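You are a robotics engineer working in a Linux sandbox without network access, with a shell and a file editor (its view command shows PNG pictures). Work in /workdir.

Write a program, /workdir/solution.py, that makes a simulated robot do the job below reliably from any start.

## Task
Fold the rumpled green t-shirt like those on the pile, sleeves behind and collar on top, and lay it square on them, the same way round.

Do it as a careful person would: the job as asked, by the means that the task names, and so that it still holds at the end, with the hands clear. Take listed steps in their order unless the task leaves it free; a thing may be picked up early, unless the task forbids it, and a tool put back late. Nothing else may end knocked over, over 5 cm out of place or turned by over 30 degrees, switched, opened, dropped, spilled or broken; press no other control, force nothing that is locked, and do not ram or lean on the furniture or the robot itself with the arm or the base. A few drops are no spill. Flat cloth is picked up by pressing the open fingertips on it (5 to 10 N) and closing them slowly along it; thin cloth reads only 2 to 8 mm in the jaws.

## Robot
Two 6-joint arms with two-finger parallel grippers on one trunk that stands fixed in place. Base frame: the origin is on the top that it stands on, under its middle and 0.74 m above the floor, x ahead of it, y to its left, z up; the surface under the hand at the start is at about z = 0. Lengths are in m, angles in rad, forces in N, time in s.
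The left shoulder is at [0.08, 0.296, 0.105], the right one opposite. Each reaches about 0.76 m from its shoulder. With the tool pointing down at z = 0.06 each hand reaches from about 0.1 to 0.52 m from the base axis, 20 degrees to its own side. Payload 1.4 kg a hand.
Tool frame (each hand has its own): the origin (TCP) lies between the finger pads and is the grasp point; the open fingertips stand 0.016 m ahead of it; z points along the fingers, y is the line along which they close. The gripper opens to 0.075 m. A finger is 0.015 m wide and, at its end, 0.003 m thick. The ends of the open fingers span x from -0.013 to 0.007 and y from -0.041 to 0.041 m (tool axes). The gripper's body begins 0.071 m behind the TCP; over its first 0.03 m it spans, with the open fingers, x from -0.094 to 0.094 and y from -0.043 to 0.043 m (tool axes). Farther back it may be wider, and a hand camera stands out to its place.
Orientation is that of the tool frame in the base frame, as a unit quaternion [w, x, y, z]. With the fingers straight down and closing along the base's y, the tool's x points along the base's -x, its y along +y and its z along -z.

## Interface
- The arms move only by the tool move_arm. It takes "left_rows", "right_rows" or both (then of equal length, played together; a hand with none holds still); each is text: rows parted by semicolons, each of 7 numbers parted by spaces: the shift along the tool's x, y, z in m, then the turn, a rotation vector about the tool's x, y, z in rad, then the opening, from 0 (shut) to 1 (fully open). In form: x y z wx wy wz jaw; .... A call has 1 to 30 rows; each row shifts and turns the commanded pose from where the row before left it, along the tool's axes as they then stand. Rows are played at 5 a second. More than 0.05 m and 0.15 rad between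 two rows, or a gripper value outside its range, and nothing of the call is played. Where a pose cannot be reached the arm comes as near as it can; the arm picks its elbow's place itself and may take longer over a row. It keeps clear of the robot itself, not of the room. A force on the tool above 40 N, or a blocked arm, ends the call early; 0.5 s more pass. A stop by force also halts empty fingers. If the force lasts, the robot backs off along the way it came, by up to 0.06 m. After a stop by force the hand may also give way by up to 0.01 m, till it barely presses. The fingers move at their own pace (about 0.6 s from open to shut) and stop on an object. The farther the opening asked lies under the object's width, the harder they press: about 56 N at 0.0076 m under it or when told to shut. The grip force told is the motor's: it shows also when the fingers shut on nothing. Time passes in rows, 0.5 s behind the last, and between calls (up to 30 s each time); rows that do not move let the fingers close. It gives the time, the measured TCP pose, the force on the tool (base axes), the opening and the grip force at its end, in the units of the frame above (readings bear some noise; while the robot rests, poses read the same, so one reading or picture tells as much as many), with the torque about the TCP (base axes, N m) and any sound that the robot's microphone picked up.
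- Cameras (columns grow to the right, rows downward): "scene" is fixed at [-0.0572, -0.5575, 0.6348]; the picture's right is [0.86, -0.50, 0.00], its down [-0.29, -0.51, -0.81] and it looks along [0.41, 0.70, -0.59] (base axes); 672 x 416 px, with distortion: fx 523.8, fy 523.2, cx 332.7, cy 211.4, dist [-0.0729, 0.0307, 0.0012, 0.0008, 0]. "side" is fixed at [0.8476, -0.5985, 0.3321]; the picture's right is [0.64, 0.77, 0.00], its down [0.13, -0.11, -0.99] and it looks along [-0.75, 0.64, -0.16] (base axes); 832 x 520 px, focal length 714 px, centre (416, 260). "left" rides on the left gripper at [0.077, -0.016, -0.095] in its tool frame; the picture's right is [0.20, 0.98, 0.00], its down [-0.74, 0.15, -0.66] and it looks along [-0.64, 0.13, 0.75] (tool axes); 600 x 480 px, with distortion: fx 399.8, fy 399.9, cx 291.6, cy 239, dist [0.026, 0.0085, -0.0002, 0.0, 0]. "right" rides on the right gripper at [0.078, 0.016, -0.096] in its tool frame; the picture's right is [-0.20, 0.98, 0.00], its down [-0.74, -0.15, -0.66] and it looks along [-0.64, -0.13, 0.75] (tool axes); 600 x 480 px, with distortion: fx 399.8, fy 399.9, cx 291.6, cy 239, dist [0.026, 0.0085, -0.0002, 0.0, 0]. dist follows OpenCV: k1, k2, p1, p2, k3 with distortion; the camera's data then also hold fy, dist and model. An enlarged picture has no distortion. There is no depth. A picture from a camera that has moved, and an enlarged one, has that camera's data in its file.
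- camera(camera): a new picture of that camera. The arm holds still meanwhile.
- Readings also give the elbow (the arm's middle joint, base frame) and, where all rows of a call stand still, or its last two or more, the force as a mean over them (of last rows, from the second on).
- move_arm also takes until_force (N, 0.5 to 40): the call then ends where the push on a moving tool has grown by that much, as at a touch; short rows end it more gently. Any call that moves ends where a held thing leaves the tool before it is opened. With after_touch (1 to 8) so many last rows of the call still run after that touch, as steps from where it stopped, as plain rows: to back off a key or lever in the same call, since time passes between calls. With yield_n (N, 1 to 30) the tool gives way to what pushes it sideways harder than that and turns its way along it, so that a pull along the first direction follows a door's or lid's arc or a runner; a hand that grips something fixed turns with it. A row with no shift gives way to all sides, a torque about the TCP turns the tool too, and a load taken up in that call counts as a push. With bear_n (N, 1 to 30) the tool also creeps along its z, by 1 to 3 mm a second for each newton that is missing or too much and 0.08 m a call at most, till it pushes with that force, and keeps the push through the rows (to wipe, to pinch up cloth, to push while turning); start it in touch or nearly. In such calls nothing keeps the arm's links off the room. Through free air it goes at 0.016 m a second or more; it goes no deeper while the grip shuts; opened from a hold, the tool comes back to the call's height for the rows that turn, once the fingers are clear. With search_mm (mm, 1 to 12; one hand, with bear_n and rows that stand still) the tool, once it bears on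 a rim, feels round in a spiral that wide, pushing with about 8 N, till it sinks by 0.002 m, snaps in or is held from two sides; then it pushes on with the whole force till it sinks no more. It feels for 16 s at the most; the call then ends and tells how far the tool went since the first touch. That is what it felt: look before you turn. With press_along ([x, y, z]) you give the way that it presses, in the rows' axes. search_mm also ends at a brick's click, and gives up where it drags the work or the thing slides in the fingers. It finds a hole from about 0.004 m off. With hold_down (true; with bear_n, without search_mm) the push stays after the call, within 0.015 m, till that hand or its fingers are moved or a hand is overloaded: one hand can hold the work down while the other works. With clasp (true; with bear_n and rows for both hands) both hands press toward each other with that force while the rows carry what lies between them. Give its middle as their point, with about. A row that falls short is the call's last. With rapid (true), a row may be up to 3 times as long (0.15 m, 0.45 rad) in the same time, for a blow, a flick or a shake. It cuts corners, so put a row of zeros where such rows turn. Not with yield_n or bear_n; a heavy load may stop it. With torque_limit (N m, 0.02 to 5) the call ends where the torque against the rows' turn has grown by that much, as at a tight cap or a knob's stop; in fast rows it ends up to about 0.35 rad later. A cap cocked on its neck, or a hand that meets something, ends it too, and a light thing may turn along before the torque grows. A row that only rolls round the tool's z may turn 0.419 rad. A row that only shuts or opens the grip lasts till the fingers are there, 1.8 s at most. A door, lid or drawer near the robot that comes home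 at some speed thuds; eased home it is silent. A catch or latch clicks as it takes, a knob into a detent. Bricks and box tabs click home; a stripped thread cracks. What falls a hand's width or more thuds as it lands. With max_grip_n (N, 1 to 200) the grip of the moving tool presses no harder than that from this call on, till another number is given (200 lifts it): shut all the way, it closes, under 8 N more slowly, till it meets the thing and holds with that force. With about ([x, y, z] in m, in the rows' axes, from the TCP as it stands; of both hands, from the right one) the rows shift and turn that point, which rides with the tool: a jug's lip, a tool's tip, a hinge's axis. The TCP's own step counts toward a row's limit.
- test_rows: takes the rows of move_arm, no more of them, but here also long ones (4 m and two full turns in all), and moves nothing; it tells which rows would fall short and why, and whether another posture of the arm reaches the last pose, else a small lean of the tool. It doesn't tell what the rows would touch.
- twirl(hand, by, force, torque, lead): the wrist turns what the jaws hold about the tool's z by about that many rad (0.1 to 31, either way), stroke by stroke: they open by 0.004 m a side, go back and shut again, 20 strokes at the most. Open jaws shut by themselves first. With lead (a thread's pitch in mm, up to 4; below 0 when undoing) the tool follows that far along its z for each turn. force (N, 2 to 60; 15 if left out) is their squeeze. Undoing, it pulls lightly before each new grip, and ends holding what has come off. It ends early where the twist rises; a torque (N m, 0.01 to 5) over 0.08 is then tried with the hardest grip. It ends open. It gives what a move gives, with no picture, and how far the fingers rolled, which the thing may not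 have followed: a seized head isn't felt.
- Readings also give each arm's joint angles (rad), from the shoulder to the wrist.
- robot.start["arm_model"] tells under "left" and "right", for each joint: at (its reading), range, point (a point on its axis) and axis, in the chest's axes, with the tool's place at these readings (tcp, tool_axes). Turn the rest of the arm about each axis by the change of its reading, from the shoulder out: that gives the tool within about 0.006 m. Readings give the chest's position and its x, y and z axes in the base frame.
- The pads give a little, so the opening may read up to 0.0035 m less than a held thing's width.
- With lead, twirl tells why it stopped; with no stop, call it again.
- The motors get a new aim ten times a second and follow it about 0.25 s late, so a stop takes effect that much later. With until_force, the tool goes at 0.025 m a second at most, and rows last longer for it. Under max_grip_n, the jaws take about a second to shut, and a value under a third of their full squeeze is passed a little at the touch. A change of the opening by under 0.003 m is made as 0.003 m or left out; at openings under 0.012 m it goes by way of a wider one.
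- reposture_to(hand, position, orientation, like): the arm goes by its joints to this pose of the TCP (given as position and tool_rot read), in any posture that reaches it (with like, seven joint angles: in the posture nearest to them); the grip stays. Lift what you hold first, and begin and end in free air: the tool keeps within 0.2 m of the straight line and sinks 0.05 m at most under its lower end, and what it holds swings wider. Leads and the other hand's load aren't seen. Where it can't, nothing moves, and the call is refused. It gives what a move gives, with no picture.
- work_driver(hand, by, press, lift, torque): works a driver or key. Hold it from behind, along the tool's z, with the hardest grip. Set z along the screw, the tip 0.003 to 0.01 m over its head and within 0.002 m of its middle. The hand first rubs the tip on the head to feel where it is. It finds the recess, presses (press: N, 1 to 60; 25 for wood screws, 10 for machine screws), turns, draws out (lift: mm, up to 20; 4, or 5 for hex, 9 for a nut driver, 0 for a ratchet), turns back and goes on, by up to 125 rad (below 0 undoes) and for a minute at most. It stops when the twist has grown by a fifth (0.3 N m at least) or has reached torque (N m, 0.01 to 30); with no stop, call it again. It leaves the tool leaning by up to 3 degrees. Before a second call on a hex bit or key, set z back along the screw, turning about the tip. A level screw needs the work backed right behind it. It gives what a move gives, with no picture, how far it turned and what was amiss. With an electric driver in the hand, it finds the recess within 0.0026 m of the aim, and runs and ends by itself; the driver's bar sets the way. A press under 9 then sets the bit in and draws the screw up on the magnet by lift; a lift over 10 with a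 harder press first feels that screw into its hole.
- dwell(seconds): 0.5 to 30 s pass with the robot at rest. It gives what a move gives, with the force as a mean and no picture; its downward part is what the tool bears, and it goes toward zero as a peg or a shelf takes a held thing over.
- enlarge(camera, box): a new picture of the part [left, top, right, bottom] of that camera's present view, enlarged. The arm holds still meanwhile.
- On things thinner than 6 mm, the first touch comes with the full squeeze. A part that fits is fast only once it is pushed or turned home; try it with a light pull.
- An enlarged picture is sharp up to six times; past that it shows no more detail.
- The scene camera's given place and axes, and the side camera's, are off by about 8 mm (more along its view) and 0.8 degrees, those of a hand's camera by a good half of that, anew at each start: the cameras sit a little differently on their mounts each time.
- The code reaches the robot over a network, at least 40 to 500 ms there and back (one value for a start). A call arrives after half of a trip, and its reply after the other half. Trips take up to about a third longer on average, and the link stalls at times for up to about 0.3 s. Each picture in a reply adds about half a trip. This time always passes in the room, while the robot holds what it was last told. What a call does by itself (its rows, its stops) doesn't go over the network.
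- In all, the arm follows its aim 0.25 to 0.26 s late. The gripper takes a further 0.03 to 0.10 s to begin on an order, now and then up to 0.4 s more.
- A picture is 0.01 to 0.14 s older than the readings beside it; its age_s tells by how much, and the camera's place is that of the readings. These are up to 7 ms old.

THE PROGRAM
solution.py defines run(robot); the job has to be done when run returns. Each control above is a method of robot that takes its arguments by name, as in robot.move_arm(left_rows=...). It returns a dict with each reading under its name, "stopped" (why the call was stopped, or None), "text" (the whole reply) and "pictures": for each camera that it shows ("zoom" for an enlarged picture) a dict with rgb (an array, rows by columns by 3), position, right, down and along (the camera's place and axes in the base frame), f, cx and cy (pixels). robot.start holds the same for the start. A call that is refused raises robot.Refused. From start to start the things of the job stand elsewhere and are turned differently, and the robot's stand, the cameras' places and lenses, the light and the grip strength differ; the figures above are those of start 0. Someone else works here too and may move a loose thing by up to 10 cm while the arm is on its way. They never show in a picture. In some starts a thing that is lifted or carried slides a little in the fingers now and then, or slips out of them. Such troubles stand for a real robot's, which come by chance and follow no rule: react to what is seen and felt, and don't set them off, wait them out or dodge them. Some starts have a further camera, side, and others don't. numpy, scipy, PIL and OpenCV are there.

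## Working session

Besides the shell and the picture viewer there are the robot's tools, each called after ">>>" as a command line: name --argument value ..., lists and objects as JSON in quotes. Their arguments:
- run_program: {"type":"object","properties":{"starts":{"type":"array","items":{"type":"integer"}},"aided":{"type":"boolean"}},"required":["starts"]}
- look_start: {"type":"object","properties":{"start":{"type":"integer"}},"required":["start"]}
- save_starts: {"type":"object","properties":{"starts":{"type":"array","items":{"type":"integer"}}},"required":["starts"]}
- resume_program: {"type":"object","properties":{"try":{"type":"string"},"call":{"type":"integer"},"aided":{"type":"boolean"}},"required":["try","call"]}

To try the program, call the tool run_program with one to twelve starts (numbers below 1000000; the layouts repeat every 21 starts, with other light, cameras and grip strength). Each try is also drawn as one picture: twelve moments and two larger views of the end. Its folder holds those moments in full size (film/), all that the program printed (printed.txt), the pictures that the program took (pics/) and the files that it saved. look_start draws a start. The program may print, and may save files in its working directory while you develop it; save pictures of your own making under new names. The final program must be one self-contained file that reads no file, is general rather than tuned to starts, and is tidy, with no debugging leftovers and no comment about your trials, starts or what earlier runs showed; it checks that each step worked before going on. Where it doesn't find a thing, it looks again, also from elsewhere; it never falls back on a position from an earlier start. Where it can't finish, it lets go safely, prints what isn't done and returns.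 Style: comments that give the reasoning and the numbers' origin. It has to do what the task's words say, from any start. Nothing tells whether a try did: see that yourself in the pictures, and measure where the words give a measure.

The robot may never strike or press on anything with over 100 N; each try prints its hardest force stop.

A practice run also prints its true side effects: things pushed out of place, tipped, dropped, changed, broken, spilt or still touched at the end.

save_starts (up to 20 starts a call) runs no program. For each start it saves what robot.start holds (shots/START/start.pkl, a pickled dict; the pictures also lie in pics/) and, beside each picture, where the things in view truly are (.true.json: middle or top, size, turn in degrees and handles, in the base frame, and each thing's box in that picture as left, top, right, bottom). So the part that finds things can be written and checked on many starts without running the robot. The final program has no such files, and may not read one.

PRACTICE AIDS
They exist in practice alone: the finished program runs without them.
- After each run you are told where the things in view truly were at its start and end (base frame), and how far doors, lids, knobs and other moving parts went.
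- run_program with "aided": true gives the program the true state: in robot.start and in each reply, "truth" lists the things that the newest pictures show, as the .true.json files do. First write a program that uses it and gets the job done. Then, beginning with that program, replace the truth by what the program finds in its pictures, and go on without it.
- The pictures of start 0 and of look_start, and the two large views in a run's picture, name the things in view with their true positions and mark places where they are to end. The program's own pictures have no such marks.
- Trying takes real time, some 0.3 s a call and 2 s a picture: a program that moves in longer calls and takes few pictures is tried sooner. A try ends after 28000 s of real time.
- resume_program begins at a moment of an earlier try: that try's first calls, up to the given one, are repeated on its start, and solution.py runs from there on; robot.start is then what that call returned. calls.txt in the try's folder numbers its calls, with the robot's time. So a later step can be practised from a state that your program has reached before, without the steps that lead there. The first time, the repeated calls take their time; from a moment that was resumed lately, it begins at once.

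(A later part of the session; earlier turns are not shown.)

```bash
cd /workdir && cat src/a_geometry.py src/b_motion.py
```

```text
import re

import cv2
import numpy as np
from scipy import ndimage
from scipy.spatial import cKDTree
from scipy.spatial.transform import Rotation

HANDS = ("left", "right")
SIDE = {"left": 1, "right": -1}
UP = np.array([0.0, 0.0, 1.0])
TIP = 0.016        # the fingertips stand this far ahead of the TCP
FULL_GAP = 0.075   # the gripper's whole opening


class Trouble(Exception):
    """A step did not work out."""


# ---------------------------------------------------------------- geometry

def vec(*numbers):
    return np.array(numbers, float)


def turn(rotvec):
    return cv2.Rodrigues(np.array(rotvec, float))[0]


def rotvec(matrix):
    return Rotation.from_matrix(matrix).as_rotvec()


def along(degrees):
    """The level unit vector with this heading."""
    return vec(np.cos(np.radians(degrees)), np.sin(np.radians(degrees)), 0)


def heading(v):
    return np.degrees(np.arctan2(v[1], v[0]))


def wrap(degrees):
    return (degrees + 180) % 360 - 180


def tool(yaw, lean=0.0, toward=0.0):
    """Fingers down, closing across the heading `yaw`; then the tips lean toward a heading."""
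    down = turn(np.radians(yaw) * UP) @ np.diag([-1.0, 1.0, -1.0])
    return turn(np.radians(lean) * along(toward - 90)) @ down


class Arm:
    """One arm's kinematics, from the model that the robot gives."""

    MOVING = [0, 1, 3, 4, 5, 6]   # the third of the seven readings belongs to no joint

    def __init__(self, model, chest):
        self.rest = np.array(model["at"])[self.MOVING]
        self.points = np.array(model["point"])[self.MOVING] + chest
        axes = np.array(model["axis"])[self.MOVING]
        self.axes = axes / np.linalg.norm(axes, axis=1, keepdims=True)
        self.tcp = np.array(model["tcp"]) + chest
        self.tool_axes = Rotation.from_matrix(np.array(model["tool_axes"]).T).as_matrix()
        # The margin keeps a trailing or sagging arm off its joints' ends.
        self.low, self.high = (np.array(model["range"])[self.MOVING] + [0.06, -0.06]).T
        # The elbow is straight at 0.24 rad; near there the arm stalls and misreads forces.
        self.low[2] = 0.62
        self.foot = self.points[0] * [1, 1, 0]
        self.offset = np.zeros(6)   # true joint angles less the readings
        self.mount = np.zeros(6)    # the camera's true turn and shift on its mount

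    def chain(self, q):
        """The tool's place and axes, and each joint's place and axis."""
        rot, shift, points, axes = np.eye(3), np.zeros(3), [], []
        for point, axis, angle in zip(self.points, self.axes, q - self.rest):
            points.append(rot @ point + shift)
            axes.append(rot @ axis)
            step = turn(axis * angle)
            shift = rot @ (point - step @ point) + shift
            rot = rot @ step
        return rot @ self.tcp + shift, rot @ self.tool_axes, np.array(points), np.array(axes)

    def pose(self, q):
        return self.chain(q)[:2]

    def within_reach(self, tip, axes):
        """The axes, leaned outward as far as a high or far place demands."""
        out = (tip - self.foot) * [1, 1, 0]
        reach = np.linalg.norm(out)
        lean = np.arctan2(axes[:, 2] @ out / reach, -axes[2, 2])
        # Seen from the side the arm is two links of 0.26 m from a shoulder at (0.02, 0.105),
        # and the fingertips hang 0.257 m under the wrist and 0.044 m nearer in.
        for need in np.arange(lean, np.pi / 2, 0.01):
            wrist = complex(reach - 0.02, tip[2] - 0.105) + complex(0.044, 0.257) * np.exp(1j * need)
            if abs(wrist) < 0.49 and np.angle(wrist) - np.arccos(abs(wrist) / 0.52) < need + 0.07:
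                break
        return turn((need - lean) * np.cross(out / reach, UP)) @ axes

    def solve(self, tip, axes, q):
        """True joint angles for the fingertips' pose, from the guess q; the lean gives way."""
        axes = self.within_reach(tip, axes)
        place = tip - TIP * axes[:, 2]
        weight = 0.02   # m per rad: the place counts far more than the lean
        low, high = self.low + self.offset, self.high + self.offset
        q = np.clip(q, low, high)
        for _ in range(40):
            p, rot, points, hinges = self.chain(q)
            error = np.r_[place - p, weight * rotvec(axes @ rot.T)]
            jacobian = np.r_[np.cross(hinges, p - points).T, weight * hinges.T]
            free = np.ones(6, bool)
            for _ in range(3):
                j = jacobian * free
                step = np.linalg.solve(j.T @ j + 2e-5 * np.eye(6), j.T @ error)
                stuck = ((q <= low) & (step < 0)) | ((q >= high) & (step > 0))
                if not stuck.any():
                    break
                free &= ~stuck
            size = np.abs(step).max()
            q = np.clip(q + step * 0.3 / max(size, 0.3), low, high)
            if size < 1e-3:
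                break
        return q


# ---------------------------------------------------------------- moving

class Hands:
    """Moves the fingertips in true coordinates, through the robot's relative rows."""

    def __init__(self, robot):
        self.robot, self.now = robot, robot.start
        chest = np.array(self.now["chest position"])
        self.arms = {h: Arm(self.now["arm_model"][h], chest) for h in HANDS}
        # Rows count along the commanded axes, so these are tracked; the commanded place is
        # taken from the reading at each call, which cancels the soft joints' sag.
        self.aimed = {h: self.read_pose(h)[1] for h in HANDS}
        self.jaw = {h: 1.0 for h in HANDS}

    def readings(self, hand):
        return np.array(self.now[hand + "_joint angles"])[Arm.MOVING]

    def joints(self, hand):
        return self.readings(hand) + self.arms[hand].offset

    def read_pose(self, hand):
        w, x, y, z = self.now[hand + "_tool_rot"]
        return np.array(self.now[hand + "_position"]), Rotation.from_quat([x, y, z, w]).as_matrix()

    def pose(self, hand):
        """The fingertips' true place and the tool's true axes."""
        place, axes = self.arms[hand].pose(self.joints(hand))
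        return place + TIP * axes[:, 2], axes

    def gap(self, hand):
        return self.now[hand + "_finger_gap"]

    def call(self, rows, **options):
        """One call of move_arm; a stop leaves the command where the tool is."""
        self.now = self.robot.move_arm(**options, **{
            h + "_rows": ";".join(" ".join(f"{x:.5f}" for x in row) for row in rows[h])
            for h in rows})
        short = [float(x) for x in re.findall(r"short by ([0-9.]+) m", self.now["text"])]
        if self.now["stopped"] or max(short, default=0) > 0.02:
            self.aimed.update({h: self.read_pose(h)[1] for h in rows})
            raise Trouble(self.now["stopped"] or "a pose was out of reach")

    def play(self, paths):
        """Play equally long lists of true joint angles, split into rows that are short enough."""
        last = {h: (self.read_pose(h)[0], self.aimed[h]) for h in paths}
        rows = {h: [] for h in paths}
        for step in zip(*paths.values()):
            goal = {h: self.arms[h].pose(q - self.arms[h].offset) for h, q in zip(paths, step)}
            shift = {h: goal[h][0] - last[h][0] for h in paths}
            swing = {h: rotvec(last[h][1].T @ goal[h][1]) for h in paths}
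            parts = 1 + int(max(max(np.linalg.norm(shift[h]) / 0.049,
                                    np.linalg.norm(swing[h]) / 0.148) for h in paths))
            for h in paths:
                rows[h] += [[*(shift[h] @ last[h][1] @ turn(swing[h] * k / parts) / parts),
                             *(swing[h] / parts), self.jaw[h]] for k in range(parts)]
            last = goal
        self.aimed.update({h: last[h][1] for h in paths})
        for first in range(0, len(next(iter(rows.values()))), 30):
            self.call({h: rows[h][first:first + 30] for h in rows})

    def move(self, *waypoints, pace=0.04):
        """Straight lines through waypoints {hand: (fingertips, axes)}, pace metres a row."""
        last = {h: self.pose(h) for h in waypoints[0]}
        paths = {h: [self.joints(h)] for h in last}
        for goal in waypoints:
            swing = {h: rotvec(last[h][1].T @ goal[h][1]) for h in last}
            steps = 1 + int(max(max(np.linalg.norm(goal[h][0] - last[h][0]) / pace,
                                    np.linalg.norm(swing[h]) / 0.13) for h in last))
            for share in np.arange(1, steps + 1) / steps:
                for h in last:
                    axes = last[h][1] @ turn(swing[h] * share)
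                    tip = last[h][0] + (goal[h][0] - last[h][0]) * share
                    paths[h].append(self.arms[h].solve(tip, axes, paths[h][-1]))
            last = goal
        self.play({h: path[1:] for h, path in paths.items()})

    def swing(self, goals):
        """Go to true joint angles {hand: q} by the joints, which never meets a joint's end."""
        steps = 1
        for h, q in goals.items():
            poses = [self.arms[h].pose(a) for a in np.linspace(self.joints(h), q, 9)]
            steps = max([steps] + [8 * max(np.linalg.norm(a[0] - b[0]) / 0.046,
                                           np.linalg.norm(rotvec(a[1].T @ b[1])) / 0.14)
                                   for a, b in zip(poses, poses[1:])])
        self.play({h: np.linspace(self.joints(h), q, int(steps) + 2)[1:] for h, q in goals.items()})

    def swing_to(self, goals):
        """Go to poses {hand: (fingertips, axes)} by the joints."""
        self.swing({h: self.arms[h].solve(tip, axes, self.guess(h, tip, axes))
                    for h, (tip, axes) in goals.items()})

    def guess(self, hand, tip, axes):
        """Of a few plain postures that face the place, the one whose tool is turned most alike."""
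        arm = self.arms[hand]
        postures = [vec(0, 0, 1.6, 1.3, 1.57, roll) for roll in (-1.6, -0.8, 0, 0.8, 1.6)]
        for q in postures:
            q[0] = np.radians(heading(tip - arm.foot)) * arm.axes[0, 2]
        return min(postures, key=lambda q: np.linalg.norm(rotvec(arm.pose(q)[1].T @ axes)))

    def settle(self, goals):
        """Friction leaves the tool some millimetres short: add what is missing, twice at most."""
        for _ in range(2):
            if all(np.linalg.norm(self.pose(h)[0] - tip) < 0.003 for h, (tip, _) in goals.items()):
                return
            self.move(goals)

    def stand(self, hands, rows=1, **options):
        self.call({h: [[0, 0, 0, 0, 0, 0, self.jaw[h]]] * rows for h in hands}, **options)

    def grip(self, hands, opening):
        self.jaw.update({h: opening for h in hands})
        self.stand(hands)

    def press(self, hand, force):
        """Creep straight down from just above the cloth until the fingertips bear on it."""
        down = [float(x) for x in -UP @ self.aimed[hand]]
        for _ in range(5):
            height = self.pose(hand)[0][2]
            self.stand([hand], 4, bear_n=force, press_along=down)
            if height - self.pose(hand)[0][2] < 0.002:
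                return
        raise Trouble("the fingers did not come to rest on the cloth")

    def picture(self, hand):
        return self.readings(hand), self.robot.camera(camera=hand)["pictures"][hand]

    def view(self, hand):
        return View(self.arms[hand], *self.picture(hand))
```

```bash
cd /workdir && cat src/c_vision.py src/d_map.py src/dev.py
```

```text
# ---------------------------------------------------------------- seeing

CLOTH_Z = 0.003   # the outline of two flat layers of cloth lies about this high


def tint_of(rgb):
    """Green less red as a share of all light: shadows and exposure do not change it."""
    smooth = cv2.GaussianBlur(rgb.astype(np.float32), (0, 0), 0.8)
    return (smooth[..., 1] - smooth[..., 0]) / (smooth.sum(2) + 20)


def own_hand(pictures):
    """The pixels that are dark and not green in most of a hand's pictures: its open gripper."""
    votes = 0
    for picture in pictures:
        level = cv2.GaussianBlur(picture["rgb"].max(2), (0, 0), 1)
        votes += (level < 0.62 * np.percentile(level, 80)) & (tint_of(picture["rgb"]) < 0.03)
    parts = ndimage.label(ndimage.binary_opening(votes > 0.7 * len(pictures)))[0]
    return ndimage.binary_fill_holes(np.isin(parts, parts[-1][parts[-1] > 0]))


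class View:
    """A hand camera's picture, sorted into green cloth, bare table and the rest."""

    def __init__(self, arm, readings, picture):
        self.arm, self.readings, self.rgb = arm, readings, picture["rgb"]
        self.lens = np.array([[picture["f"], 0, picture["cx"]],
                              [0, picture.get("fy", picture["f"]), picture["cy"]], [0, 0, 1]])
        self.dist = np.array(picture.get("dist", np.zeros(5)), float)
        self.play = np.zeros(6)   # this posture's own turn and shift, from the joints' slack
        p, rot = arm.pose(readings)
        axes = np.array([picture["right"], picture["down"], picture["along"]]).T
        self.axes_on_tool = rot.T @ Rotation.from_matrix(axes).as_matrix()
        self.place_on_tool = rot.T @ (np.array(picture["position"]) - p)

        tint = tint_of(self.rgb)
        clearance = ndimage.distance_transform_edt(~arm.in_picture)
        self.clear = clearance > 4
        self.cloth = ndimage.binary_opening((tint > 0.03) & self.clear, iterations=2)
        self.cloth = ndimage.binary_fill_holes(self.cloth)   # the print belongs to the cloth
        self.table = ndimage.binary_opening((tint < -0.035) & self.clear) & ~self.cloth

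        edge = self.cloth & ~ndimage.binary_erosion(self.cloth, border_value=1)
        edge &= (ndimage.distance_transform_edt(~self.table) < 4.5) & (clearance > 8)
        rows, cols = (a[::4] for a in np.nonzero(edge))
        blur = cv2.GaussianBlur(self.cloth.astype(np.float32), (0, 0), 3)
        inward = np.stack([g[rows, cols] for g in np.gradient(blur)[::-1]], 1)
        inward /= np.linalg.norm(inward, axis=1, keepdims=True) + 1e-9
        pixels = np.c_[cols, rows].astype(float)
        self.edge_rays = self.rays(pixels)
        self.tangent_rays = self.rays(pixels + inward[:, ::-1] * [1, -1])

    def fingertip_miss(self, mount):
        """How many pixels the two fingertips are seen from where this mount would show them."""
        tips = vec([0.007, -0.039, TIP], [0.007, 0.039, TIP]) - self.place_on_tool
        rows, cols = np.nonzero(self.arm.in_picture)
        seen = []
        for u, v in self._pixels(tips @ self.axes_on_tool):
            near = np.hypot(cols - u, rows - v) < 60
            top = near & (rows < rows[near].min() + 4)
            seen.append([cols[top].mean(), rows[top].min()])
        shown = self._pixels((tips - mount[3:]) @ turn(mount[:3]) @ self.axes_on_tool)
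        return (shown - seen).ravel()

    def _pixels(self, seen):
        depth = np.maximum(seen[..., 2], 1e-3)
        x, y = seen[..., 0] / depth, seen[..., 1] / depth
        k1, k2, p1, p2, k3 = self.dist
        r2 = np.minimum(x * x + y * y, 2.0)
        scale = 1 + r2 * (k1 + r2 * (k2 + r2 * k3))
        x, y = (x * scale + 2 * p1 * x * y + p2 * (r2 + 2 * x * x),
                y * scale + p1 * (r2 + 2 * y * y) + 2 * p2 * x * y)
        return np.stack([x, y], -1) * np.diag(self.lens)[:2] + self.lens[:2, 2]

    def rays(self, pixels):
        if len(pixels) == 0:
            return np.zeros((0, 3))
        flat = cv2.undistortPoints(pixels[:, None], self.lens, self.dist)[:, 0]
        return np.c_[flat, np.ones(len(flat))]

    def camera(self):
        """The camera's true place and axes, as well as they are known."""
        p, rot = self.arm.pose(self.readings + self.arm.offset)
        p, rot = p + self.play[3:], turn(self.play[:3]) @ rot
        return (p + rot @ (self.place_on_tool + self.arm.mount[3:]),
                rot @ turn(self.arm.mount[:3]) @ self.axes_on_tool)

    def project(self, points):
        place, axes = self.camera()
        return self._pixels((points - place) @ axes)

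    def outline(self, z=CLOTH_Z):
        """The cloth's edge cast on the level z: points and their unit normals."""
        place, axes = self.camera()
        cast = []
        for rays in (self.edge_rays, self.tangent_rays):
            way = rays @ axes.T
            cast.append(place + way * (z - place[2]) / np.minimum(way[:, 2:], -1e-3))
        normals = np.cross(cast[1] - cast[0], UP)
        return cast[0], normals / (np.linalg.norm(normals, axis=1, keepdims=True) + 1e-12)


def pair_up(points, normals, others, other_normals, reach):
    """Indices of outline points that lie within reach of each other and face the same way."""
    if len(points) == 0 or len(others) == 0:
        return np.zeros(0, int), np.zeros(0, int)
    tree = cKDTree(np.c_[others, reach * other_normals])
    distance, nearest = tree.query(np.c_[points, reach * normals])
    near = np.flatnonzero(distance < reach)
    return near, nearest[near]


def calibrate(views):
    """Find the joints' offsets and the cameras' mounts that make all views' outlines agree.

    Returns for each view the share of its outline that other views confirm within 4 mm.
    """
    arms = list(dict.fromkeys(view.arm for view in views))
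    first_play = 12 * len(arms)
    # What to expect: joints 2 degrees off, mounts 0.5 degrees and 3 mm, as the robot's
    # description has it; a posture's own slack is a fraction of that.
    spread = np.r_[np.tile([0.04] * 6 + [0.008] * 3 + [0.004] * 3, len(arms)),
                   np.tile([0.008] * 3 + [0.002] * 3, len(views))]
    x = np.zeros(len(spread))
    for reach in np.r_[np.geomspace(0.08, 0.004, 14), 0.004, 0.004]:
        for i, arm in enumerate(arms):
            arm.offset, arm.mount = x[12 * i:12 * i + 6], x[12 * i + 6:12 * i + 12]
        outlines, slopes = [], []
        prior = np.diag(spread ** -2)
        for k, view in enumerate(views):
            own = slice(first_play + 6 * k, first_play + 6 * k + 6)
            view.play = x[own]
            tcp, rot, joints, hinges = view.arm.chain(view.readings + view.arm.offset)
            place = view.camera()[0]
            # How the camera turns and shifts with each unknown.
            motion = np.zeros((6, len(x)))
            i = 12 * arms.index(view.arm)
            motion[:, i:i + 6] = np.r_[hinges.T, np.cross(hinges, place - joints).T]
            motion[:3, i + 6:i + 9] = motion[3:, i + 9:i + 12] = rot
            motion[:, own] = np.eye(6)
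            motion[3:, own][:, :3] = np.cross(np.eye(3), place - tcp).T
            # The fingertips themselves are only some millimetres off.
            tip = np.zeros((3, len(x)))
            tip[:, i:i + 6] = np.cross(hinges, tcp - joints).T
            prior += tip.T @ tip / (0.008 ** 2 * len(views))
            points, normals = view.outline()
            ray = points - place
            # A ray's foot slides along the ray to stay on the table.
            felt = normals - UP * ((normals * ray).sum(1) / ray[:, 2])[:, None]
            outlines.append((points, normals))
            slopes.append(np.c_[np.cross(ray, felt), felt] @ motion)
        normal, gradient = prior, prior @ x
        for i, arm in enumerate(arms):
            view = next(view for view in views if view.arm is arm)
            miss = view.fingertip_miss(arm.mount)
            slope = np.zeros((4, len(x)))
            for k, nudge in enumerate(1e-4 * np.eye(6)):
                slope[:, 12 * i + 6 + k] = (view.fingertip_miss(arm.mount + nudge) - miss) / 1e-4
            normal += slope.T @ slope / 2 ** 2   # a tip is found to 2 pixels
            gradient += slope.T @ miss / 2 ** 2
        confirmed = [np.zeros(len(points), bool) for points, _ in outlines]
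        for a, b in zip(*np.triu_indices(len(views), 1)):
            i, j = pair_up(*outlines[a], *outlines[b], reach)
            miss = ((outlines[a][0][i] - outlines[b][0][j]) * outlines[b][1][j]).sum(1)
            # Neighbouring points err alike, so each counts for little.
            weight = 0.3 / len(views) / ((reach / 4) ** 2 + miss ** 2)
            slope = slopes[a][i] - slopes[b][j]
            normal += slope.T @ (slope * weight[:, None])
            gradient += slope.T @ (miss * weight)
            confirmed[a][i] = confirmed[b][j] = True
        x = x - np.linalg.solve(normal, gradient)
    return np.array([c.mean() if len(c) else 0.0 for c in confirmed])


CELL = 0.002                  # the map's grain
MAP_X, MAP_Y = (-0.06, 0.80), (-0.72, 0.52)   # all that the arms reach


class Map:
    """Views merged on the level z, as seen from straight above."""

    def __init__(self, views, z=CLOTH_Z):
        x, y = np.meshgrid(np.arange(*MAP_X, CELL), np.arange(*MAP_Y, CELL), indexing="ij")
        self.points = np.stack([x, y, np.full_like(x, z)], -1)
        cloth, table = np.zeros((2, *x.shape), bool)
        colour, weights = np.zeros((*x.shape, 3)), np.zeros(x.shape)
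        for view in views:
            pixels = view.project(self.points).astype(np.float32)
            layers = np.dstack([view.cloth, view.table, view.clear]).astype(np.float32)
            layers = cv2.remap(layers, pixels, None, cv2.INTER_LINEAR) > 0.5
            cloth |= layers[..., 0]
            table |= layers[..., 1]
            # The steepest view of a spot shows it best.
            ray = self.points - view.camera()[0]
            weight = layers[..., 2] * (ray[..., 2] ** 2 / (ray ** 2).sum(-1)) ** 8
            colour += cv2.remap(view.rgb, pixels, None, cv2.INTER_LINEAR) * weight[..., None]
            weights += weight
        self.rgb = (colour / (weights[..., None] + 1e-30)).astype(np.uint8)
        self.table = table
        # What stands up hides the table behind it from one view, but not from another.
        self.cloth = ndimage.binary_fill_holes(ndimage.binary_opening(cloth & ~table, iterations=2))

    def pieces(self):
        """The masks of the pieces of cloth over 100 cm2, the largest first."""
        labels, count = ndimage.label(self.cloth)
        masks = [labels == k for k in 1 + np.argsort(-np.bincount(labels.ravel())[1:])[:4]]
        return [m for m in masks if m.sum() * CELL ** 2 > 0.01]

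    def contour(self, mask):
        """The mask's outline as complex numbers, anticlockwise, one every CELL."""
        found = cv2.findContours(mask.astype(np.uint8), cv2.RETR_EXTERNAL, cv2.CHAIN_APPROX_NONE)
        cols, rows = max(found[0], key=len)[:, 0].T
        line = ndimage.gaussian_filter1d(self.points[rows, cols, :2], 1.5, axis=0, mode="wrap")
        line = line @ [1, 1j]
        if (np.conj(line) * np.roll(line, -1)).imag.sum() < 0:
            line = line[::-1]
        return evenly(np.r_[line, line[0]])


def evenly(line):
    length = np.r_[0, np.cumsum(np.abs(np.diff(line)))]
    return np.interp(np.arange(0, length[-1], CELL), length, line)


class Frame:
    """A place and a heading on the table; frame(s, t) lies s ahead of it and t to its left."""

    def __init__(self, origin, yaw):
        self.origin, self.yaw = vec(origin[0], origin[1], 0), yaw

    def __call__(self, s, t=0.0, z=0.0):
        return self.origin + s * along(self.yaw) + t * along(self.yaw + 90) + z * UP

    def local(self, points):
        return (points - self.origin) @ turn(np.radians(self.yaw) * UP)


def match(contour, corners, accept=lambda frame: True):
    """Where a stretch of the contour runs most like the line through corners [(s, t), ...].

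    Returns the frame of those corners and the mean miss.
    """
    shape = evenly(np.array(corners) @ [1, 1j])
    stretches = contour[(np.arange(len(contour))[:, None] + np.arange(len(shape))) % len(contour)]
    centred = stretches - stretches.mean(1, keepdims=True)
    spin = np.exp(1j * np.angle(centred @ np.conj(shape - shape.mean())))
    miss = np.abs(centred - spin[:, None] * (shape - shape.mean())).mean(1)
    for k in np.argsort(miss):
        origin = stretches[k].mean() - spin[k] * shape.mean()
        frame = Frame((origin.real, origin.imag), np.degrees(np.angle(spin[k])))
        if accept(frame):
            return frame, miss[k]
    return None, np.inf


# ---- development only
import time, pickle, glob, json
say=print; _LOG=[]
def log(*a):
    if not _LOG: _LOG.append(open('log.txt','w'))
    say(*a,file=_LOG[0],flush=True)
class Spy:
    def __init__(s,r):
        s.r=r; s.start=r.start; s.n=0; s.Refused=r.Refused; s.truth=None; s.tl=''; s.seen=set()
    def __getattr__(s,name):
        def f(**kw):
            t=time.time(); L=getattr(s.r,name)(**kw); s.n+=1
            if 'clock' in L:
                hs=[h for h in HANDS if h+'_rows' in kw]; n=kw[hs[0]+'_rows'].count(';')+1 if hs else 0
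                o={k:v for k,v in kw.items() if 'rows' not in k and k!='press_along'}
                log(f"[{s.n}] {time.time()-t:.0f}s t={L['clock']} n={n} {o or ''} {(L['stopped'] or '')[:90]}",*[f"| {h[0]} {(s.H.pose(h)[0]*1e3).round().astype(int) if 0 else (true_tip(s.H,L,h)*1e3).round().astype(int)} F{np.round(L[h+'_wrist_force']).astype(int)} g{L[h+'_finger_gap']*1e3:.1f}/{L[h+'_grasp_force']:.0f}" for h in hs])
                for l in L['text'].split('\n'):
                    if not l.startswith(('left_','right_','chest','clock','stopped')) and 'joints allow' not in l and 'so far' not in l: log('     >>',l[:250])
                e=np.array(L['left_elbow'])
                if e[1]-e[0]>0.45: log('     !! left elbow',e)
            if 'truth' in L:
                T=L['truth']; T=T['things'] if isinstance(T,dict) else T
                for th in T:
                    if th['name']=='green t-shirt': s.truth=th; s.tl=f"c {(np.array(th['corners'])*1e3).round().astype(int).tolist()} own {(np.array(th['own_corners'])*1e3).round().astype(int).tolist()} neck {(np.array(th['neck'])*1e3).round().astype(int).tolist()} open {th['lies_open']} top {th['top_z']}"
            return L
        return f
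def true_tip(H,L,h):
    p,R=H.arms[h].pose(np.array(L[h+'_joint angles'])[Arm.MOVING]+H.arms[h].offset); return p+TIP*R[:,2]
def snap(H,cams,tag):
    for c in cams.split():
        if c=='side' and 'side' not in H.robot.start.get('pictures',{}): continue
        p=H.robot.camera(camera=c)['pictures'][c]; cv2.imwrite(f'p_{H.robot.n:03d}_{c}_{tag}.jpg',p['rgb'][...,::-1])
    log('   ',tag,H.robot.tl)
def draw(H,m,tag,marks=(),lines=()):
    im=np.ascontiguousarray(m.rgb[...,::-1]); k=2; im=cv2.resize(im,None,fx=k,fy=k,interpolation=cv2.INTER_CUBIC)
    px=lambda p:(int(((p[1]-MAP_Y[0])/CELL+0.5)*k),int(((p[0]-MAP_X[0])/CELL+0.5)*k))
    for x in np.arange(0,0.8,0.1):
        for y in np.arange(-0.7,0.51,0.1): cv2.circle(im,px((x,y)),1,(255,255,0),-1)
    for p in marks: cv2.circle(im,px(p),4,(0,0,255),-1)
    for l in lines: cv2.polylines(im,[np.array([px(p) for p in l])],False,(0,255,255),1,cv2.LINE_AA)
    cv2.imwrite(f'm_{H.robot.n:03d}_{tag}.jpg',im[::-1,::-1]); log('   ',tag,H.robot.tl)
def which_start(robot):
    p=robot.start['pictures']['scene']['position']
    for f in glob.glob('/workdir/shots/*/pics/000_scene.json'):
        if np.abs(np.array(json.load(open(f))['position'])-p).max()<1e-3: return int(f.split('/')[3])
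    return -1

def save_state(J,**kw):
    H=J.hands; kw={k:(('F',v.origin,v.yaw) if isinstance(v,Frame) else v) for k,v in kw.items()}
    pickle.dump(dict(arms={h:a.__dict__ for h,a in H.arms.items()},aimed=H.aimed,jaw=H.jaw,now={k:v for k,v in H.now.items() if k not in('pictures','truth')},kw=kw),open(f'state_{H.robot.n}.pkl','wb')); say('state',H.robot.n)
def load_state(robot,f):
    D=pickle.load(open(f,'rb')); robot=Spy(robot); robot.start=pickle.load(open('/workdir/shots/2/start.pkl','rb')); J=Job(robot); H=robot.H=J.hands
    for h in HANDS: H.arms[h].__dict__.update(D['arms'][h])
    H.aimed,H.jaw,H.now=D['aimed'],D['jaw'],D['now']
    return J,{k:(Frame(*v[1:]) if isinstance(v,tuple) and isinstance(v[0],str) else v) for k,v in D['kw'].items()}
def resume_state(robot):
    """find the saved state that fits robot.start (a hand picture or readings) and the variant for it"""
    best=None
    for f in glob.glob('/workdir/runs/*/state_*.pkl'):
        n=pickle.load(open(f,'rb'))['now']
        if 'left_position' in robot.start: d=sum(np.abs(np.array(n[h+'_position'])-robot.start[h+'_position']).sum() for h in HANDS)
        else:
            h,p=next(iter(robot.start['pictures'].items())); w,x,y,z=n[h+'_tool_rot']
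            d=np.linalg.norm(np.array(n[h+'_position'])+Rotation.from_quat([x,y,z,w]).apply([.0775,-.016*SIDE[h],-.0955])-p['position'])
        if best is None or d<best[0]: best=(d,f)
    J,kw=load_state(robot,best[1]); key=best[1].split('/')[3]
    V=json.load(open('/workdir/variants.json')); v={**V.get('all',{}),**V.get(key,{})}
    say(key,round(best[0],4),v)
    return J,kw,v
```

```bash
cd /workdir && cat src/e_job.py src/f_steps.py src/g_down.py src/x20.py; cat variants.json
```

```text
# ---------------------------------------------------------------- the job

PARK = vec(-0.3, -0.6, 1.6, 1.4, 1.4, 0.6)
HIGH = vec(0.22, -0.4, 1.42, 1.44, 0.85, 1.95)
NEAR = vec(0.1, -0.8, 1.75, 1.44, 0.8, 1.9)
FAR = vec(0.35, -0.1, 1.15, 1.44, 0.95, 1.9)
ACROSS = vec(1.2, 0.1, 1.25, 1.44, 2.3, -1.95)
SLANT = vec(0.8, -0.4, 1.76, 1.45, 1.2, 0.6)
LOW_VIEWS = [((0.3, 0.17, 0.135), -90, 0), ((0.22, 0.05, 0.135), -10, 0), ((0.33, 0.1, 0.09), -100, 10)]
HALF = [(0, 0), (-0.009, 0.007), (-0.040, 0.0975), (-0.097, 0.203), (-0.186, 0.154), (-0.175, 0.118)]
OTHER = {"left": "right", "right": "left"}


def overhead(arm, point):
    """The posture that holds the camera 0.4 m above a point, with a free view straight down."""
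    out = (point - arm.foot)[:2]
    aside = np.arcsin(min(0.128 / np.linalg.norm(out), 0.8))
    shoulder = np.arcsin(np.clip((np.linalg.norm(out) * np.cos(aside) - 0.34) / 0.264, -0.7, 0.6))
    return vec(np.radians(heading(out)) * arm.axes[0, 2] - aside, shoulder, 1.31 - shoulder, 1.45, 1.15, 1.95)


def rectangle(points):
    """The least rectangle round the points: its frame, with the length ahead, and its size."""
    centre, size, angle = cv2.minAreaRect(points[:, :2].astype(np.float32))
    return Frame(centre, angle + 90 * (size[1] > size[0])), max(size), min(size)


class Job:
    def __init__(self, robot):
        self.hands = Hands(robot)

    def survey(self):
        H = self.hands
        shots = {h: [] for h in HANDS}
        H.swing({h: PARK for h in HANDS})
        for h in HANDS:
            for posture in (NEAR, HIGH, SLANT, ACROSS):
                H.swing({h: posture})
                shots[h].append(H.picture(h))
            for (x, y, z), yaw, lean in LOW_VIEWS:
                H.swing_to({h: (vec(x, SIDE[h] * y, z), tool(SIDE[h] * yaw, lean, SIDE[h] * yaw))})
                shots[h].append(H.picture(h))
            H.swing({h: PARK})
            H.arms[h].in_picture = own_hand([picture for _, picture in shots[h]])
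        views = [View(H.arms[h], *shot) for h in HANDS for shot in shots[h]]
        confirmed = calibrate(views)
        log("confirmed", confirmed.round(2), [np.degrees(a.offset).round(1) for a in H.arms.values()])
        return views

    def look(self, left=(NEAR, FAR), right=(NEAR, FAR)):
        H = self.hands
        H.jaw = {h: 1.0 for h in HANDS}
        views = []
        for h, postures in (("right", right), ("left", left)):
            for k, posture in enumerate(postures):
                H.swing({h: posture, OTHER[h]: PARK} if k == 0 else {h: posture})
                views.append(H.view(h))
        return views

    def pinch(self, grips, opening, force=8, exact=False, gather=False):
        """grips: {hand: (point, axes)}"""
        H = self.hands
        H.jaw.update({h: opening / FULL_GAP for h in grips})
        above = {h: (p + 0.016 * UP, axes) for h, (p, axes) in grips.items()}
        H.move(above)
        H.settle(above)
        for h, (p, axes) in grips.items():
            H.press(h, force)
            miss = (H.pose(h)[0] - p) * [1, 1, 0]
            if exact and np.linalg.norm(miss) > 0.004:
                log('   again', h, (miss * 1e3).round())
                H.move({h: (H.pose(h)[0] + 0.03 * UP, axes)})
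                H.move({h: (above[h][0] - miss, axes)})
                H.press(h, force)
        log('   pinch miss', {h: ((H.pose(h)[0] - grips[h][0]) * 1e3).round() for h in grips})
        if gather:
            rows = {h: [] for h in grips}
            for h in grips:
                inward = grips[OTHER[h]][0] - grips[h][0]; inward /= np.linalg.norm(inward)
                y = H.pose(h)[1][:, 1]; step = (y * (y @ inward)) @ H.pose(h)[1] * 0.002
                for w in np.arange(opening - 0.004, 0.0139, -0.004):
                    rows[h] += [[*(step / 2), 0, 0, 0, w / FULL_GAP]] * 2
            H.call(rows)
        try:
            H.grip(grips, 0)
        except Trouble:
            H.grip(grips, 0)
        return {h: H.gap(h) for h in grips}

    def find_pile(self, guess):
        H = self.hands
        for _ in range(2):
            H.swing({"right": overhead(H.arms["right"], guess), "left": PARK})
            m = Map([H.view("right")], 0.038)
            piece = min(m.pieces(), key=lambda p: np.linalg.norm(m.points[p].mean(0) - guess))
            frame, length, width = rectangle(m.points[piece])
            off = np.linalg.norm((frame.origin - guess)[:2])
            guess = frame.origin
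            if off < 0.025:
                break
        inner = ndimage.binary_erosion(piece, iterations=4)
        light = m.rgb[..., 0].astype(float)
        printed = inner & (light > 1.8 * np.median(light[inner]))
        if frame.local(m.points[printed])[:, 0].mean() > 0:
            frame.yaw += 180
        frame.yaw = wrap(frame.yaw)
        log('pile', frame.origin, frame.yaw, length, width, off)
        draw(H, m, 'pile', [frame(0.1)], [[frame(a * length / 2, b * width / 2) for a, b in ((1, 1), (1, -1), (-1, -1), (-1, 1), (1, 1))]])
        return frame, length, width

def upr(H,h,tip,yaw,lean=0): return tip, tool(yaw,lean,heading(tip-H.arms[h].foot))

def shoulders(m):
    shirt = m.pieces()[0]; c = m.contour(shirt); mid = m.points[shirt].mean(0)
    L, el = match(c, HALF)
    R, er = match(c, [(s, -t) for s, t in HALF[::-1]])
    log('shoulders', L.origin, L.yaw, el, R.origin, R.yaw, er)
    return L, R
def half_point(F, side, t):
    u = t - 0.050
    s = np.interp(u, [p[1] for p in HALF[:4]], [p[0] for p in HALF[:4]])
    return F(s - 0.022, side * (u - 0.010))
def hang_lay(J, L, R, t=0.14, opening=0.03, extra=0.0, psi=78):
    H = J.hands
    G = {'left': half_point(L, 1, t), 'right': half_point(R, -1, t)}
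    a = heading(G['left'] - G['right']) - 90
    grips = {h: (G[h], tool(a - SIDE[h] * 45, 15, a - SIDE[h] * 45)) for h in HANDS}
    H.swing_to({h: (p + 0.09 * UP, ax) for h, (p, ax) in grips.items()})
    g = J.pinch(grips, opening)
    hw = t - 0.012 + extra
    def W(x, y, z, a, rel=45):
        return {h: upr(H, h, vec(x, y, z) + SIDE[h] * hw * along(a + 90), np.clip(a - SIDE[h] * rel, -90, 120 if h == 'right' else 5), 15) for h in HANDS}
    m = ((G['left'] + G['right']) / 2 + vec(0.33, 0, 0)) / 2
    H.move({h: (G[h] + 0.08 * UP, grips[h][1]) for h in HANDS}, W(m[0], m[1], 0.28, a / 2), W(0.36, -0.03, 0.46, 20), pace=0.045)
    st = vec(0.30, -0.17, 0); d = along(psi)
    H.move(W(0.32, -0.13, 0.45, 55), W(*st[:2], 0.44, psi), W(*st[:2], 0.40, psi), pace=0.03)
    H.move(*[W(*(st + d * 0.38 * f)[:2], 0.40 - 0.385 * f, psi) for f in (0.25, 0.5, 0.75, 1)], pace=0.035)
    H.grip(HANDS, 0.5)
    H.move({h: upr(H, h, H.pose(h)[0] + 0.09 * UP - (h == 'right') * 0.03 * along(50), psi - SIDE[h] * 45, 15) for h in HANDS})
    return g
def flat_frame(m):
    c = m.contour(m.pieces()[0])
    F, e = match(c, [(0.16, .16), (0, .16), (0, -.16), (0.16, -.16)], lambda f: abs(wrap(f.yaw - 76)) < 40)
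    P = F.local(np.c_[c.real, c.imag, 0 * c.real])
    top = P[np.abs(P[:, 1] - 0.094) < 0.004, 0].max()
    log('flat', F.origin, F.yaw, e, top)
    return F, top
def zdrape(J, F, top, zrev=0.2, pull=0.018, w=0.03, S=Frame((0.365, 0.03), 86), lean=38, stretch=0.004):
    H = J.hands
    G = {'left': F(top - 0.016, 0.094), 'right': F(0.016, 0.094)}
    span = np.linalg.norm(G['left'] - G['right']) + stretch
    yaw = {'left': -180, 'right': 0}
    grips = {h: (G[h], tool(F.yaw + yaw[h])) for h in HANDS}
    H.swing_to({h: (p + 0.10 * UP, ax) for h, (p, ax) in grips.items()})
    g = J.pinch(grips, w)
    def W(t, z, pit):
        return {h: (S(SIDE[h] * span / 2, t, z), tool(S.yaw + yaw[h], pit, S.yaw - 90)) for h in HANDS}
    tp = 0.345; t0 = -0.094 + (tp - zrev)
    H.move({h: (G[h] + 0.05 * UP, grips[h][1]) for h in HANDS}, W(t0, 0.2, 20), W(t0 - 0.01, 0.38, 50), W(t0, 0.37, 50), pace=0.04)
    te = 0.094 - w / 2 + pull
    H.move(W(t0, tp, 45), W(-0.094, zrev, 25), pace=0.02)
    H.move(W((te - 0.094) / 2, zrev * 0.6, 25), W(te, 0.012, lean), pace=0.02)
    H.grip(HANDS, 0.25)
    back = {h: (H.pose(h)[0] - 0.035 * H.pose(h)[1][:, 2], H.pose(h)[1]) for h in HANDS}
    H.move(back, {h: (p + vec(0.03, 0, 0.09), tool(S.yaw + yaw[h], 10, S.yaw - 90)) for h, (p, _) in back.items()}, pace=0.025)
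    return g
def strip_frame(m):
    c = m.contour(m.pieces()[0]); P = np.c_[c.real, c.imag, 0 * c.real]
    F, L, W = rectangle(P)
    if np.sin(np.radians(F.yaw)) < 0: F.yaw += 180
    F.yaw = wrap(F.yaw); Q = F.local(P)
    prof = [(Q[np.abs(Q[:, 0] - s) < 0.005, 1].min(), Q[np.abs(Q[:, 0] - s) < 0.005, 1].max()) for s in np.linspace(-0.17, 0.17, 7)]
    say('strip', round(L, 3), round(W, 3), round(F.yaw), [round((b - a) * 1e3) for a, b in prof])
    return Frame(F(L / 2, np.mean(prof[3])), F.yaw), prof[3][1] - prof[3][0]

STRIP = Frame((0.315, 0.025), 91)
HW = 0.089
def piece_at(m, point):
    return min(m.pieces(), key=lambda p: np.linalg.norm((m.points[p].mean(0) - point)[:2]))
def edge_points(m, piece):
    c = m.contour(piece); return np.c_[c.real, c.imag, 0 * c.real]
def spot(m, piece, target, yaw, w, inset=0.009):
    """nearest place to target where both fingers stand inset inside the cloth"""
    depth = ndimage.distance_transform_edt(piece) * CELL - CELL / 2
    P = m.points[piece] * [1, 1, 0]; ok = np.ones(len(P), bool)
    for side in (-1, 1):
        f = P + side * (w / 2 + 0.0015) * along(yaw + 90)
        ok &= ndimage.map_coordinates(depth, ((f[:, :2] - m.points[0, 0, :2]) / CELL).T, order=1) >= inset
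    return P[ok][np.linalg.norm(P[ok] - target * [1, 1, 0], axis=1).argmin()]
def lift_off(H, hands=HANDS, by=0.035):
    H.move({h: (H.pose(h)[0] + by * UP, H.pose(h)[1]) for h in hands})
def drape(J, F, top, w=0.03, S=STRIP, stretch=0.004, tstart=-0.195, t=0.099):
    H = J.hands
    G = {'left': F(top - 0.016, -t), 'right': F(0.016, -t)}
    span = np.linalg.norm(G['left'] - G['right']) + stretch
    yaw = {'left': -180, 'right': 0}
    grips = {'left': (G['left'], tool(-118, 25, 62)), 'right': (G['right'], tool(F.yaw))}
    H.swing_to({h: (p + 0.10 * UP - 0.03 * along(45), ax) for h, (p, ax) in grips.items()})
    g = J.pinch(grips, w)
    def W(t, z, pit, aside=0):
        return {h: (S(SIDE[h] * span / 2, t, z), tool(S.yaw + yaw[h] - 12 * (h == 'left'), pit, S.yaw - 90 + aside)) for h in HANDS}
    lift_off(H)
    H.move(W(-0.10, 0.15, 35, 35), W(-0.16, 0.385, 58, 25), W(tstart, 0.375, 58, 28), pace=0.04)
    te = HW + 0.003
    H.move(W(tstart, 0.345, 55, 28), W(-0.085, 0.235, 35, 15), W(te, 0.016, 12), pace=0.022)
    H.grip(HANDS, 0.25)
    H.move(W(te + 0.005, 0.05, 10), W(te - 0.03, 0.13, 5), pace=0.025)
    return g
def line_fit(Q):
    k, b = np.polyfit(Q[:, 0], Q[:, 1], 1); return k, b
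def half_frame(m):
    """the frame of the shirt with one side folded: hem middle, toward the collar"""
    piece = piece_at(m, STRIP.origin); c = m.contour(piece); P = edge_points(m, piece)
    F, e = match(c, [(0.2, HW), (0, HW), (0, -0.16), (0.2, -0.16)], lambda f: abs(wrap(f.yaw - STRIP.yaw)) < 30)
    Q = F.local(P)
    k, b = line_fit(Q[(Q[:, 0] > 0.03) & (Q[:, 0] < 0.36) & (Q[:, 1] > 0)])
    F = Frame(F(0, b - HW), F.yaw + np.degrees(k)); Q = F.local(P)
    F = Frame(F(np.median(Q[(Q[:, 0] < 0.05) & (Q[:, 1] > -0.13) & (Q[:, 1] < 0.06), 0])), F.yaw); Q = F.local(P)
    far = [np.median(Q[(np.abs(Q[:, 0] - s) < 0.015) & (Q[:, 1] < -0.05), 1]).round(3) for s in (0.03, 0.12, 0.2)]
    say('half', F.origin.round(3), round(F.yaw), round(e, 4), Q[:, 0].max().round(3), Q[:, 1].min().round(3), far)
    yaw = F.yaw + np.array([-120, -90])
    return F, spot(m, piece, F(0.30, -0.25), yaw[0], 0.028), spot(m, piece, F(0.30, -0.25), 50, 0.022, 0.006), spot(m, piece, F(0.0, -0.2), yaw[1], 0.028)
def side_flip(J, F, sleeve, hem, mode, short):
    H = J.hands
    at = {'left': F.local(sleeve), 'right': F.local(hem)}; w = 0.028 if mode == 'b' else 0.022
    yaw = {'left': F.yaw - 120 if mode == 'b' else 50, 'right': F.yaw - 90}
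    grips = {'left': (sleeve, tool(yaw['left'], 30, yaw['left'])), 'right': (hem, tool(yaw['right']))}
    H.swing_to({h: (p + 0.10 * UP - 0.03 * along(45), ax) for h, (p, ax) in grips.items()})
    g = J.pinch(grips, w, exact=True)
    d = {h: -at[h][1] - HW for h in HANDS}; end = {'left': 0.04, 'right': 0.022}
    lift_off(H, by=0.03)
    def W(f, hz, pit, last=0):
        return {h: (F(at[h][0], -HW + f * d[h] - last * short[h], 0.012 + hz * d[h] + last * (end[h] - 0.012)), tool(yaw[h], pit, F.yaw - 90)) for h in HANDS}
    H.move(W(-0.6, 0.55, 30), W(0, 0.7, 25), W(0.6, 0.35, 28, 0.5), W(1, 0.0, 35, 1), pace=0.02)
    H.grip(HANDS, 0.35)
    H.move({h: (H.pose(h)[0] + 0.04 * UP + 0.015 * along(F.yaw + 90), H.pose(h)[1]) for h in HANDS}, {h: (H.pose(h)[0] + 0.11 * UP, tool(yaw[h])) for h in HANDS}, pace=0.025)
    return g
FLIP = {'left': -72, 'right': 72}
def back_frame(m, w=0.03, inset=0.009):
    """hem middle of the face-down strip, its length to the shoulder corners, widths"""
    piece = piece_at(m, STRIP.origin); P = edge_points(m, piece)
    F, L, W = rectangle(P)
    if np.sin(np.radians(F.yaw)) < 0: F.yaw += 180
    Q = F.local(P); ss = np.linspace(-0.18, 0.16, 8)
    prof = np.array([(Q[np.abs(Q[:, 0] - s) < 0.005, 1].min(), Q[np.abs(Q[:, 0] - s) < 0.005, 1].max()) for s in ss])
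    k, b = np.polyfit(ss, prof.mean(1), 1)
    F = Frame(F(0, b), wrap(F.yaw + np.degrees(k))); Q = F.local(P)
    s0 = np.percentile(Q[(np.abs(Q[:, 1]) < 0.06) & (Q[:, 0] < 0), 0], 50); top = Q[:, 0].max() - s0
    say('back', round(top, 3), round(F.yaw), (np.diff(prof)[:, 0] * 1e3).round().astype(int))
    S = Frame(F(s0), F.yaw)
    return S, top, {h: spot(m, piece, S(top + 0.03, -SIDE[h] * 0.13), FLIP[h], w, inset) for h in HANDS}
def crossed(S, s, t, z):
    y = S(s)[1]; f = lambda *v: np.interp(y, [-0.17, 0.02, 0.21], v)
    return {'left': (S(s, t['left'], z), tool(FLIP['left'], f(31, 24, 21), f(-82, -86, -72))), 'right': (S(s, t['right'], z), tool(f(80, 78, 72), f(17, 29, 30) + f(0, 0, 100) * z, f(37, 54, 72)))}
def collar_flip(J, S, top, G, w=0.03, short=0.0):
    H = J.hands; at = {h: S.local(G[h]) for h in HANDS}; s = (at['left'][0] + at['right'][0]) / 2
    t = {h: at[h][1] for h in HANDS}
    grips = {h: (G[h], ax) for h, (_, ax) in crossed(S, s, t, 0).items()}
    H.swing_to({'left': (grips['left'][0] + 0.10 * UP - 0.02 * along(45), grips['left'][1]), 'right': (grips['right'][0] + 0.08 * UP - 0.12 * along(80), grips['right'][1])})
    g = J.pinch(grips, w, exact=True)
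    lift_off(H)
    e = top - s - 0.012 + short
    H.move(crossed(S, s - 0.045, t, 0.06), crossed(S, (s + e) / 2 + 0.01, t, 0.17), pace=0.02); snap(H, 'scene side', 'flip')
    H.move(crossed(S, e + 0.085, t, 0.11), crossed(S, e, t, 0.03), pace=0.02)
    H.grip(HANDS, 0.3)
    H.move({h: (H.pose(h)[0] + 0.04 * UP - 0.01 * along(S.yaw), H.pose(h)[1]) for h in HANDS}, crossed(S, e + 0.03, {h: 1.2 * t[h] for h in HANDS}, 0.13), pace=0.025)
    p, R = H.pose('left'); H.move({'left': (p + 0.15 * along(80) + 0.08 * UP, R)})
    return g
def packet_frame(m, yaw):
    piece = piece_at(m, STRIP(-0.1)); c = m.contour(piece); P = edge_points(m, piece)
    F, e = match(c, [(0.14, .09), (0, .09), (0, -.09), (0.14, -.09)], lambda f: abs(wrap(f.yaw - yaw)) < 40)
    Q = F.local(P)
    prof = np.array([(Q[np.abs(Q[:, 0] - s) < 0.005, 1].min(), Q[np.abs(Q[:, 0] - s) < 0.005, 1].max()) for s in (0.03, 0.07, 0.11, 0.15)])
    s0 = np.median(Q[(np.abs(Q[:, 1]) < 0.06) & (Q[:, 0] < 0.06), 0])
    say('packet', round(Q[:, 0].max() - s0, 3), round(F.yaw), (np.diff(prof)[:, 0] * 1e3).round().astype(int), F.origin.round(3))
    return Frame(F(s0, prof.mean()), F.yaw), Q[:, 0].max() - s0, piece
PICK = {'left': -92, 'right': -42}
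def pull_in(H, p, limit):
    out = (p - H.arms['left'].foot) * [1, 1, 0]; r = np.linalg.norm(out)
    return -out / r * max(0, r - limit)
def carry(J, P, top, G, pile, w, force, gather):
    H = J.hands; at = {h: P.local(G[h]) for h in HANDS}; s = (at['left'][0] + at['right'][0]) / 2
    grips = {h: (G[h] + 0.008 * UP, tool(PICK[h], 30, PICK[h])) for h in HANDS}
    H.swing_to({'left': (G['left'] + 0.11 * UP + 0.1 * along(85), grips['left'][1]), 'right': (G['right'] + 0.09 * UP, grips['right'][1])})
    H.move({h: (p + 0.05 * UP, ax) for h, (p, ax) in grips.items()})
    g = J.pinch(grips, w, force, gather=gather)
    snap(H, 'left right', 'grip')
    t = {h: at[h][1] for h in HANDS}
    def W(c, a, z):
        F = Frame(c, a); f = lambda *v: np.interp(a, [-90, -60, -30, 0, 46], v)
        pl = F(at['left'][0] - s, t['left'], z)
        return {'left': (pl, tool(PICK['left'] + a - P.yaw, f(36, 40, 38, 42, 45), heading(pl - H.arms['left'].foot) + f(-35, -18, -5, 0, 0))),
                'right': (F(at['right'][0] - s, t['right'], z), tool(PICK['right'] + a - P.yaw, f(26, 28, 26, 22, 20), f(5, 40, 42, 35, 30)))}
    lift_off(H, by=0.04)
    H.move(W(P(s - 0.03), P.yaw, 0.09), W(P(s - 0.1), P.yaw, s + 0.045), pace=0.022)
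    snap(H, 'scene side', 'hang')
    a = pile.yaw; goal = pile(s - top / 2); end = goal.copy(); hw = t['left']
    lf, rf = H.arms['left'].foot, H.arms['right'].foot
    for _ in range(40):
        end += pull_in(H, end + hw * along(a + 90), 0.71)
        way = end + hw * along(a + 90) - lf
        if np.cross(rf - lf, way / np.linalg.norm(way))[2] > 0.13: break
        end += 0.005 * along(a)
    begin = end - (s + 0.005) * along(a)
    for _ in range(40):
        begin += pull_in(H, begin + hw * along(a + 90), 0.73)
        way = begin + hw * along(a + 90) - lf
        if np.cross(rf - lf, way / np.linalg.norm(way))[2] > 0.09: break
        begin += 0.005 * along(a)
    say('residual', ((goal - end) * 1e3).round(), 'run', np.linalg.norm(end - begin).round(3))
    hi = s + 0.085
    H.move(W((0.34, -0.05), -60, hi), W((0.36, -0.09), -30, hi), W((0.38, -0.16), 0, hi), W(begin, a, hi), pace=0.025)
    snap(H, 'scene side', 'over')
    H.move(W(begin, a, s + 0.05), W((begin + end) / 2, a, 0.05 + s * 0.6), W(end, a, 0.068), pace=0.02)
    H.grip(HANDS, 0.35)
    H.move({h: (H.pose(h)[0] + 0.04 * UP + 0.01 * along(a), H.pose(h)[1]) for h in HANDS}, {h: (H.pose(h)[0] + 0.09 * UP + 0.01 * SIDE[h] * along(a + 90), H.pose(h)[1]) for h in HANDS}, pace=0.025)
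    p, R = H.pose('left'); H.move({'left': (p + 0.2 * along(heading(lf - p) - 15) + 0.08 * UP, R)}); H.swing({'left': PARK})
    return g
def inspect(J, P, tag='end', z=0.052):
    H = J.hands; H.jaw['right'] = 1.0; vs = []
    out = along(heading(P.origin - H.arms['right'].foot))
    for d in (0.04 * out + 0.04 * np.cross(UP, out), 0.04 * out - 0.04 * np.cross(UP, out)):
        H.swing({'right': overhead(H.arms['right'], P.origin + d), 'left': PARK}); vs.append(H.view('right'))
    if vs[0]:
        cv2.imwrite(f'p_{H.robot.n:03d}_raw{tag}.jpg', vs[0].rgb[..., ::-1])
        draw(H, Map(vs, z), tag, [], [[P(a * .1145, b * .0945) for a, b in ((1, 1), (1, -1), (-1, -1), (-1, 1), (1, 1))]])
def run(robot):
    robot = Spy(robot); J = Job(robot); H = robot.H = J.hands; k = which_start(robot)
    V = json.load(open('/workdir/variants.json')); v = {**V.get('all', {}), **V.get(str(k), {})}; say(v)
    try:
        views = J.survey(); m = Map(views)
        L, R = shoulders(m)
        pc = m.pieces()[1]; pile, _, _ = J.find_pile(m.points[pc].mean(0))
        H.swing({'right': PARK})
        g = hang_lay(J, L, R, extra=0.003)
        m = Map(J.look()); F, top = flat_frame(m); draw(H, m, 'flat', [F(top - 0.016, -.099), F(0.016, -.099)])
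        say(g, robot.tl[-22:]); save_state(J, F=F, top=top, pile=pile)
        g = drape(J, F, top)
        m = Map(J.look()); F, sb, sa, hem = half_frame(m); sleeve = sb if v['mode'] == 'b' else sa; draw(H, m, 'half', [sleeve, hem], [[F(0, -HW), F(.42, -HW)]])
        say(g, robot.tl[-22:]); save_state(J, F=F, sa=sa, sb=sb, hem=hem, pile=pile)
        g = side_flip(J, F, sleeve, hem, v['mode'], v['short'])
        m = Map(J.look(), 0.008); S, top, G = back_frame(m); draw(H, m, 'back', G.values())
        say(g, robot.tl[-22:]); save_state(J, S=S, top=top, G=G, pile=pile)
        g = collar_flip(J, S, top, G)
        m = Map(J.look(), 0.012); P, top, piece = packet_frame(m, S.yaw - 180)
        G = {h: spot(m, piece, P(top - 0.04, SIDE[h] * 0.12), PICK[h], v['w'], v['inset']) for h in HANDS}; draw(H, m, 'pack', G.values())
        say(g, robot.tl[-22:]); save_state(J, P=P, top=top, G=G, pile=pile)
        g = carry(J, P, top, G, pile, v['w'], v['force'], v['gather']); say(g)
        inspect(J, pile); snap(H, 'scene side', 'end'); say(robot.tl)
    except Exception as e: say('TROUBLE', repr(e)); snap(H, 'scene', 'trouble')
{"all":{"w":0.07,"inset":0.028},"015_start9":{"w":0.055,"inset":0.035}}
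```

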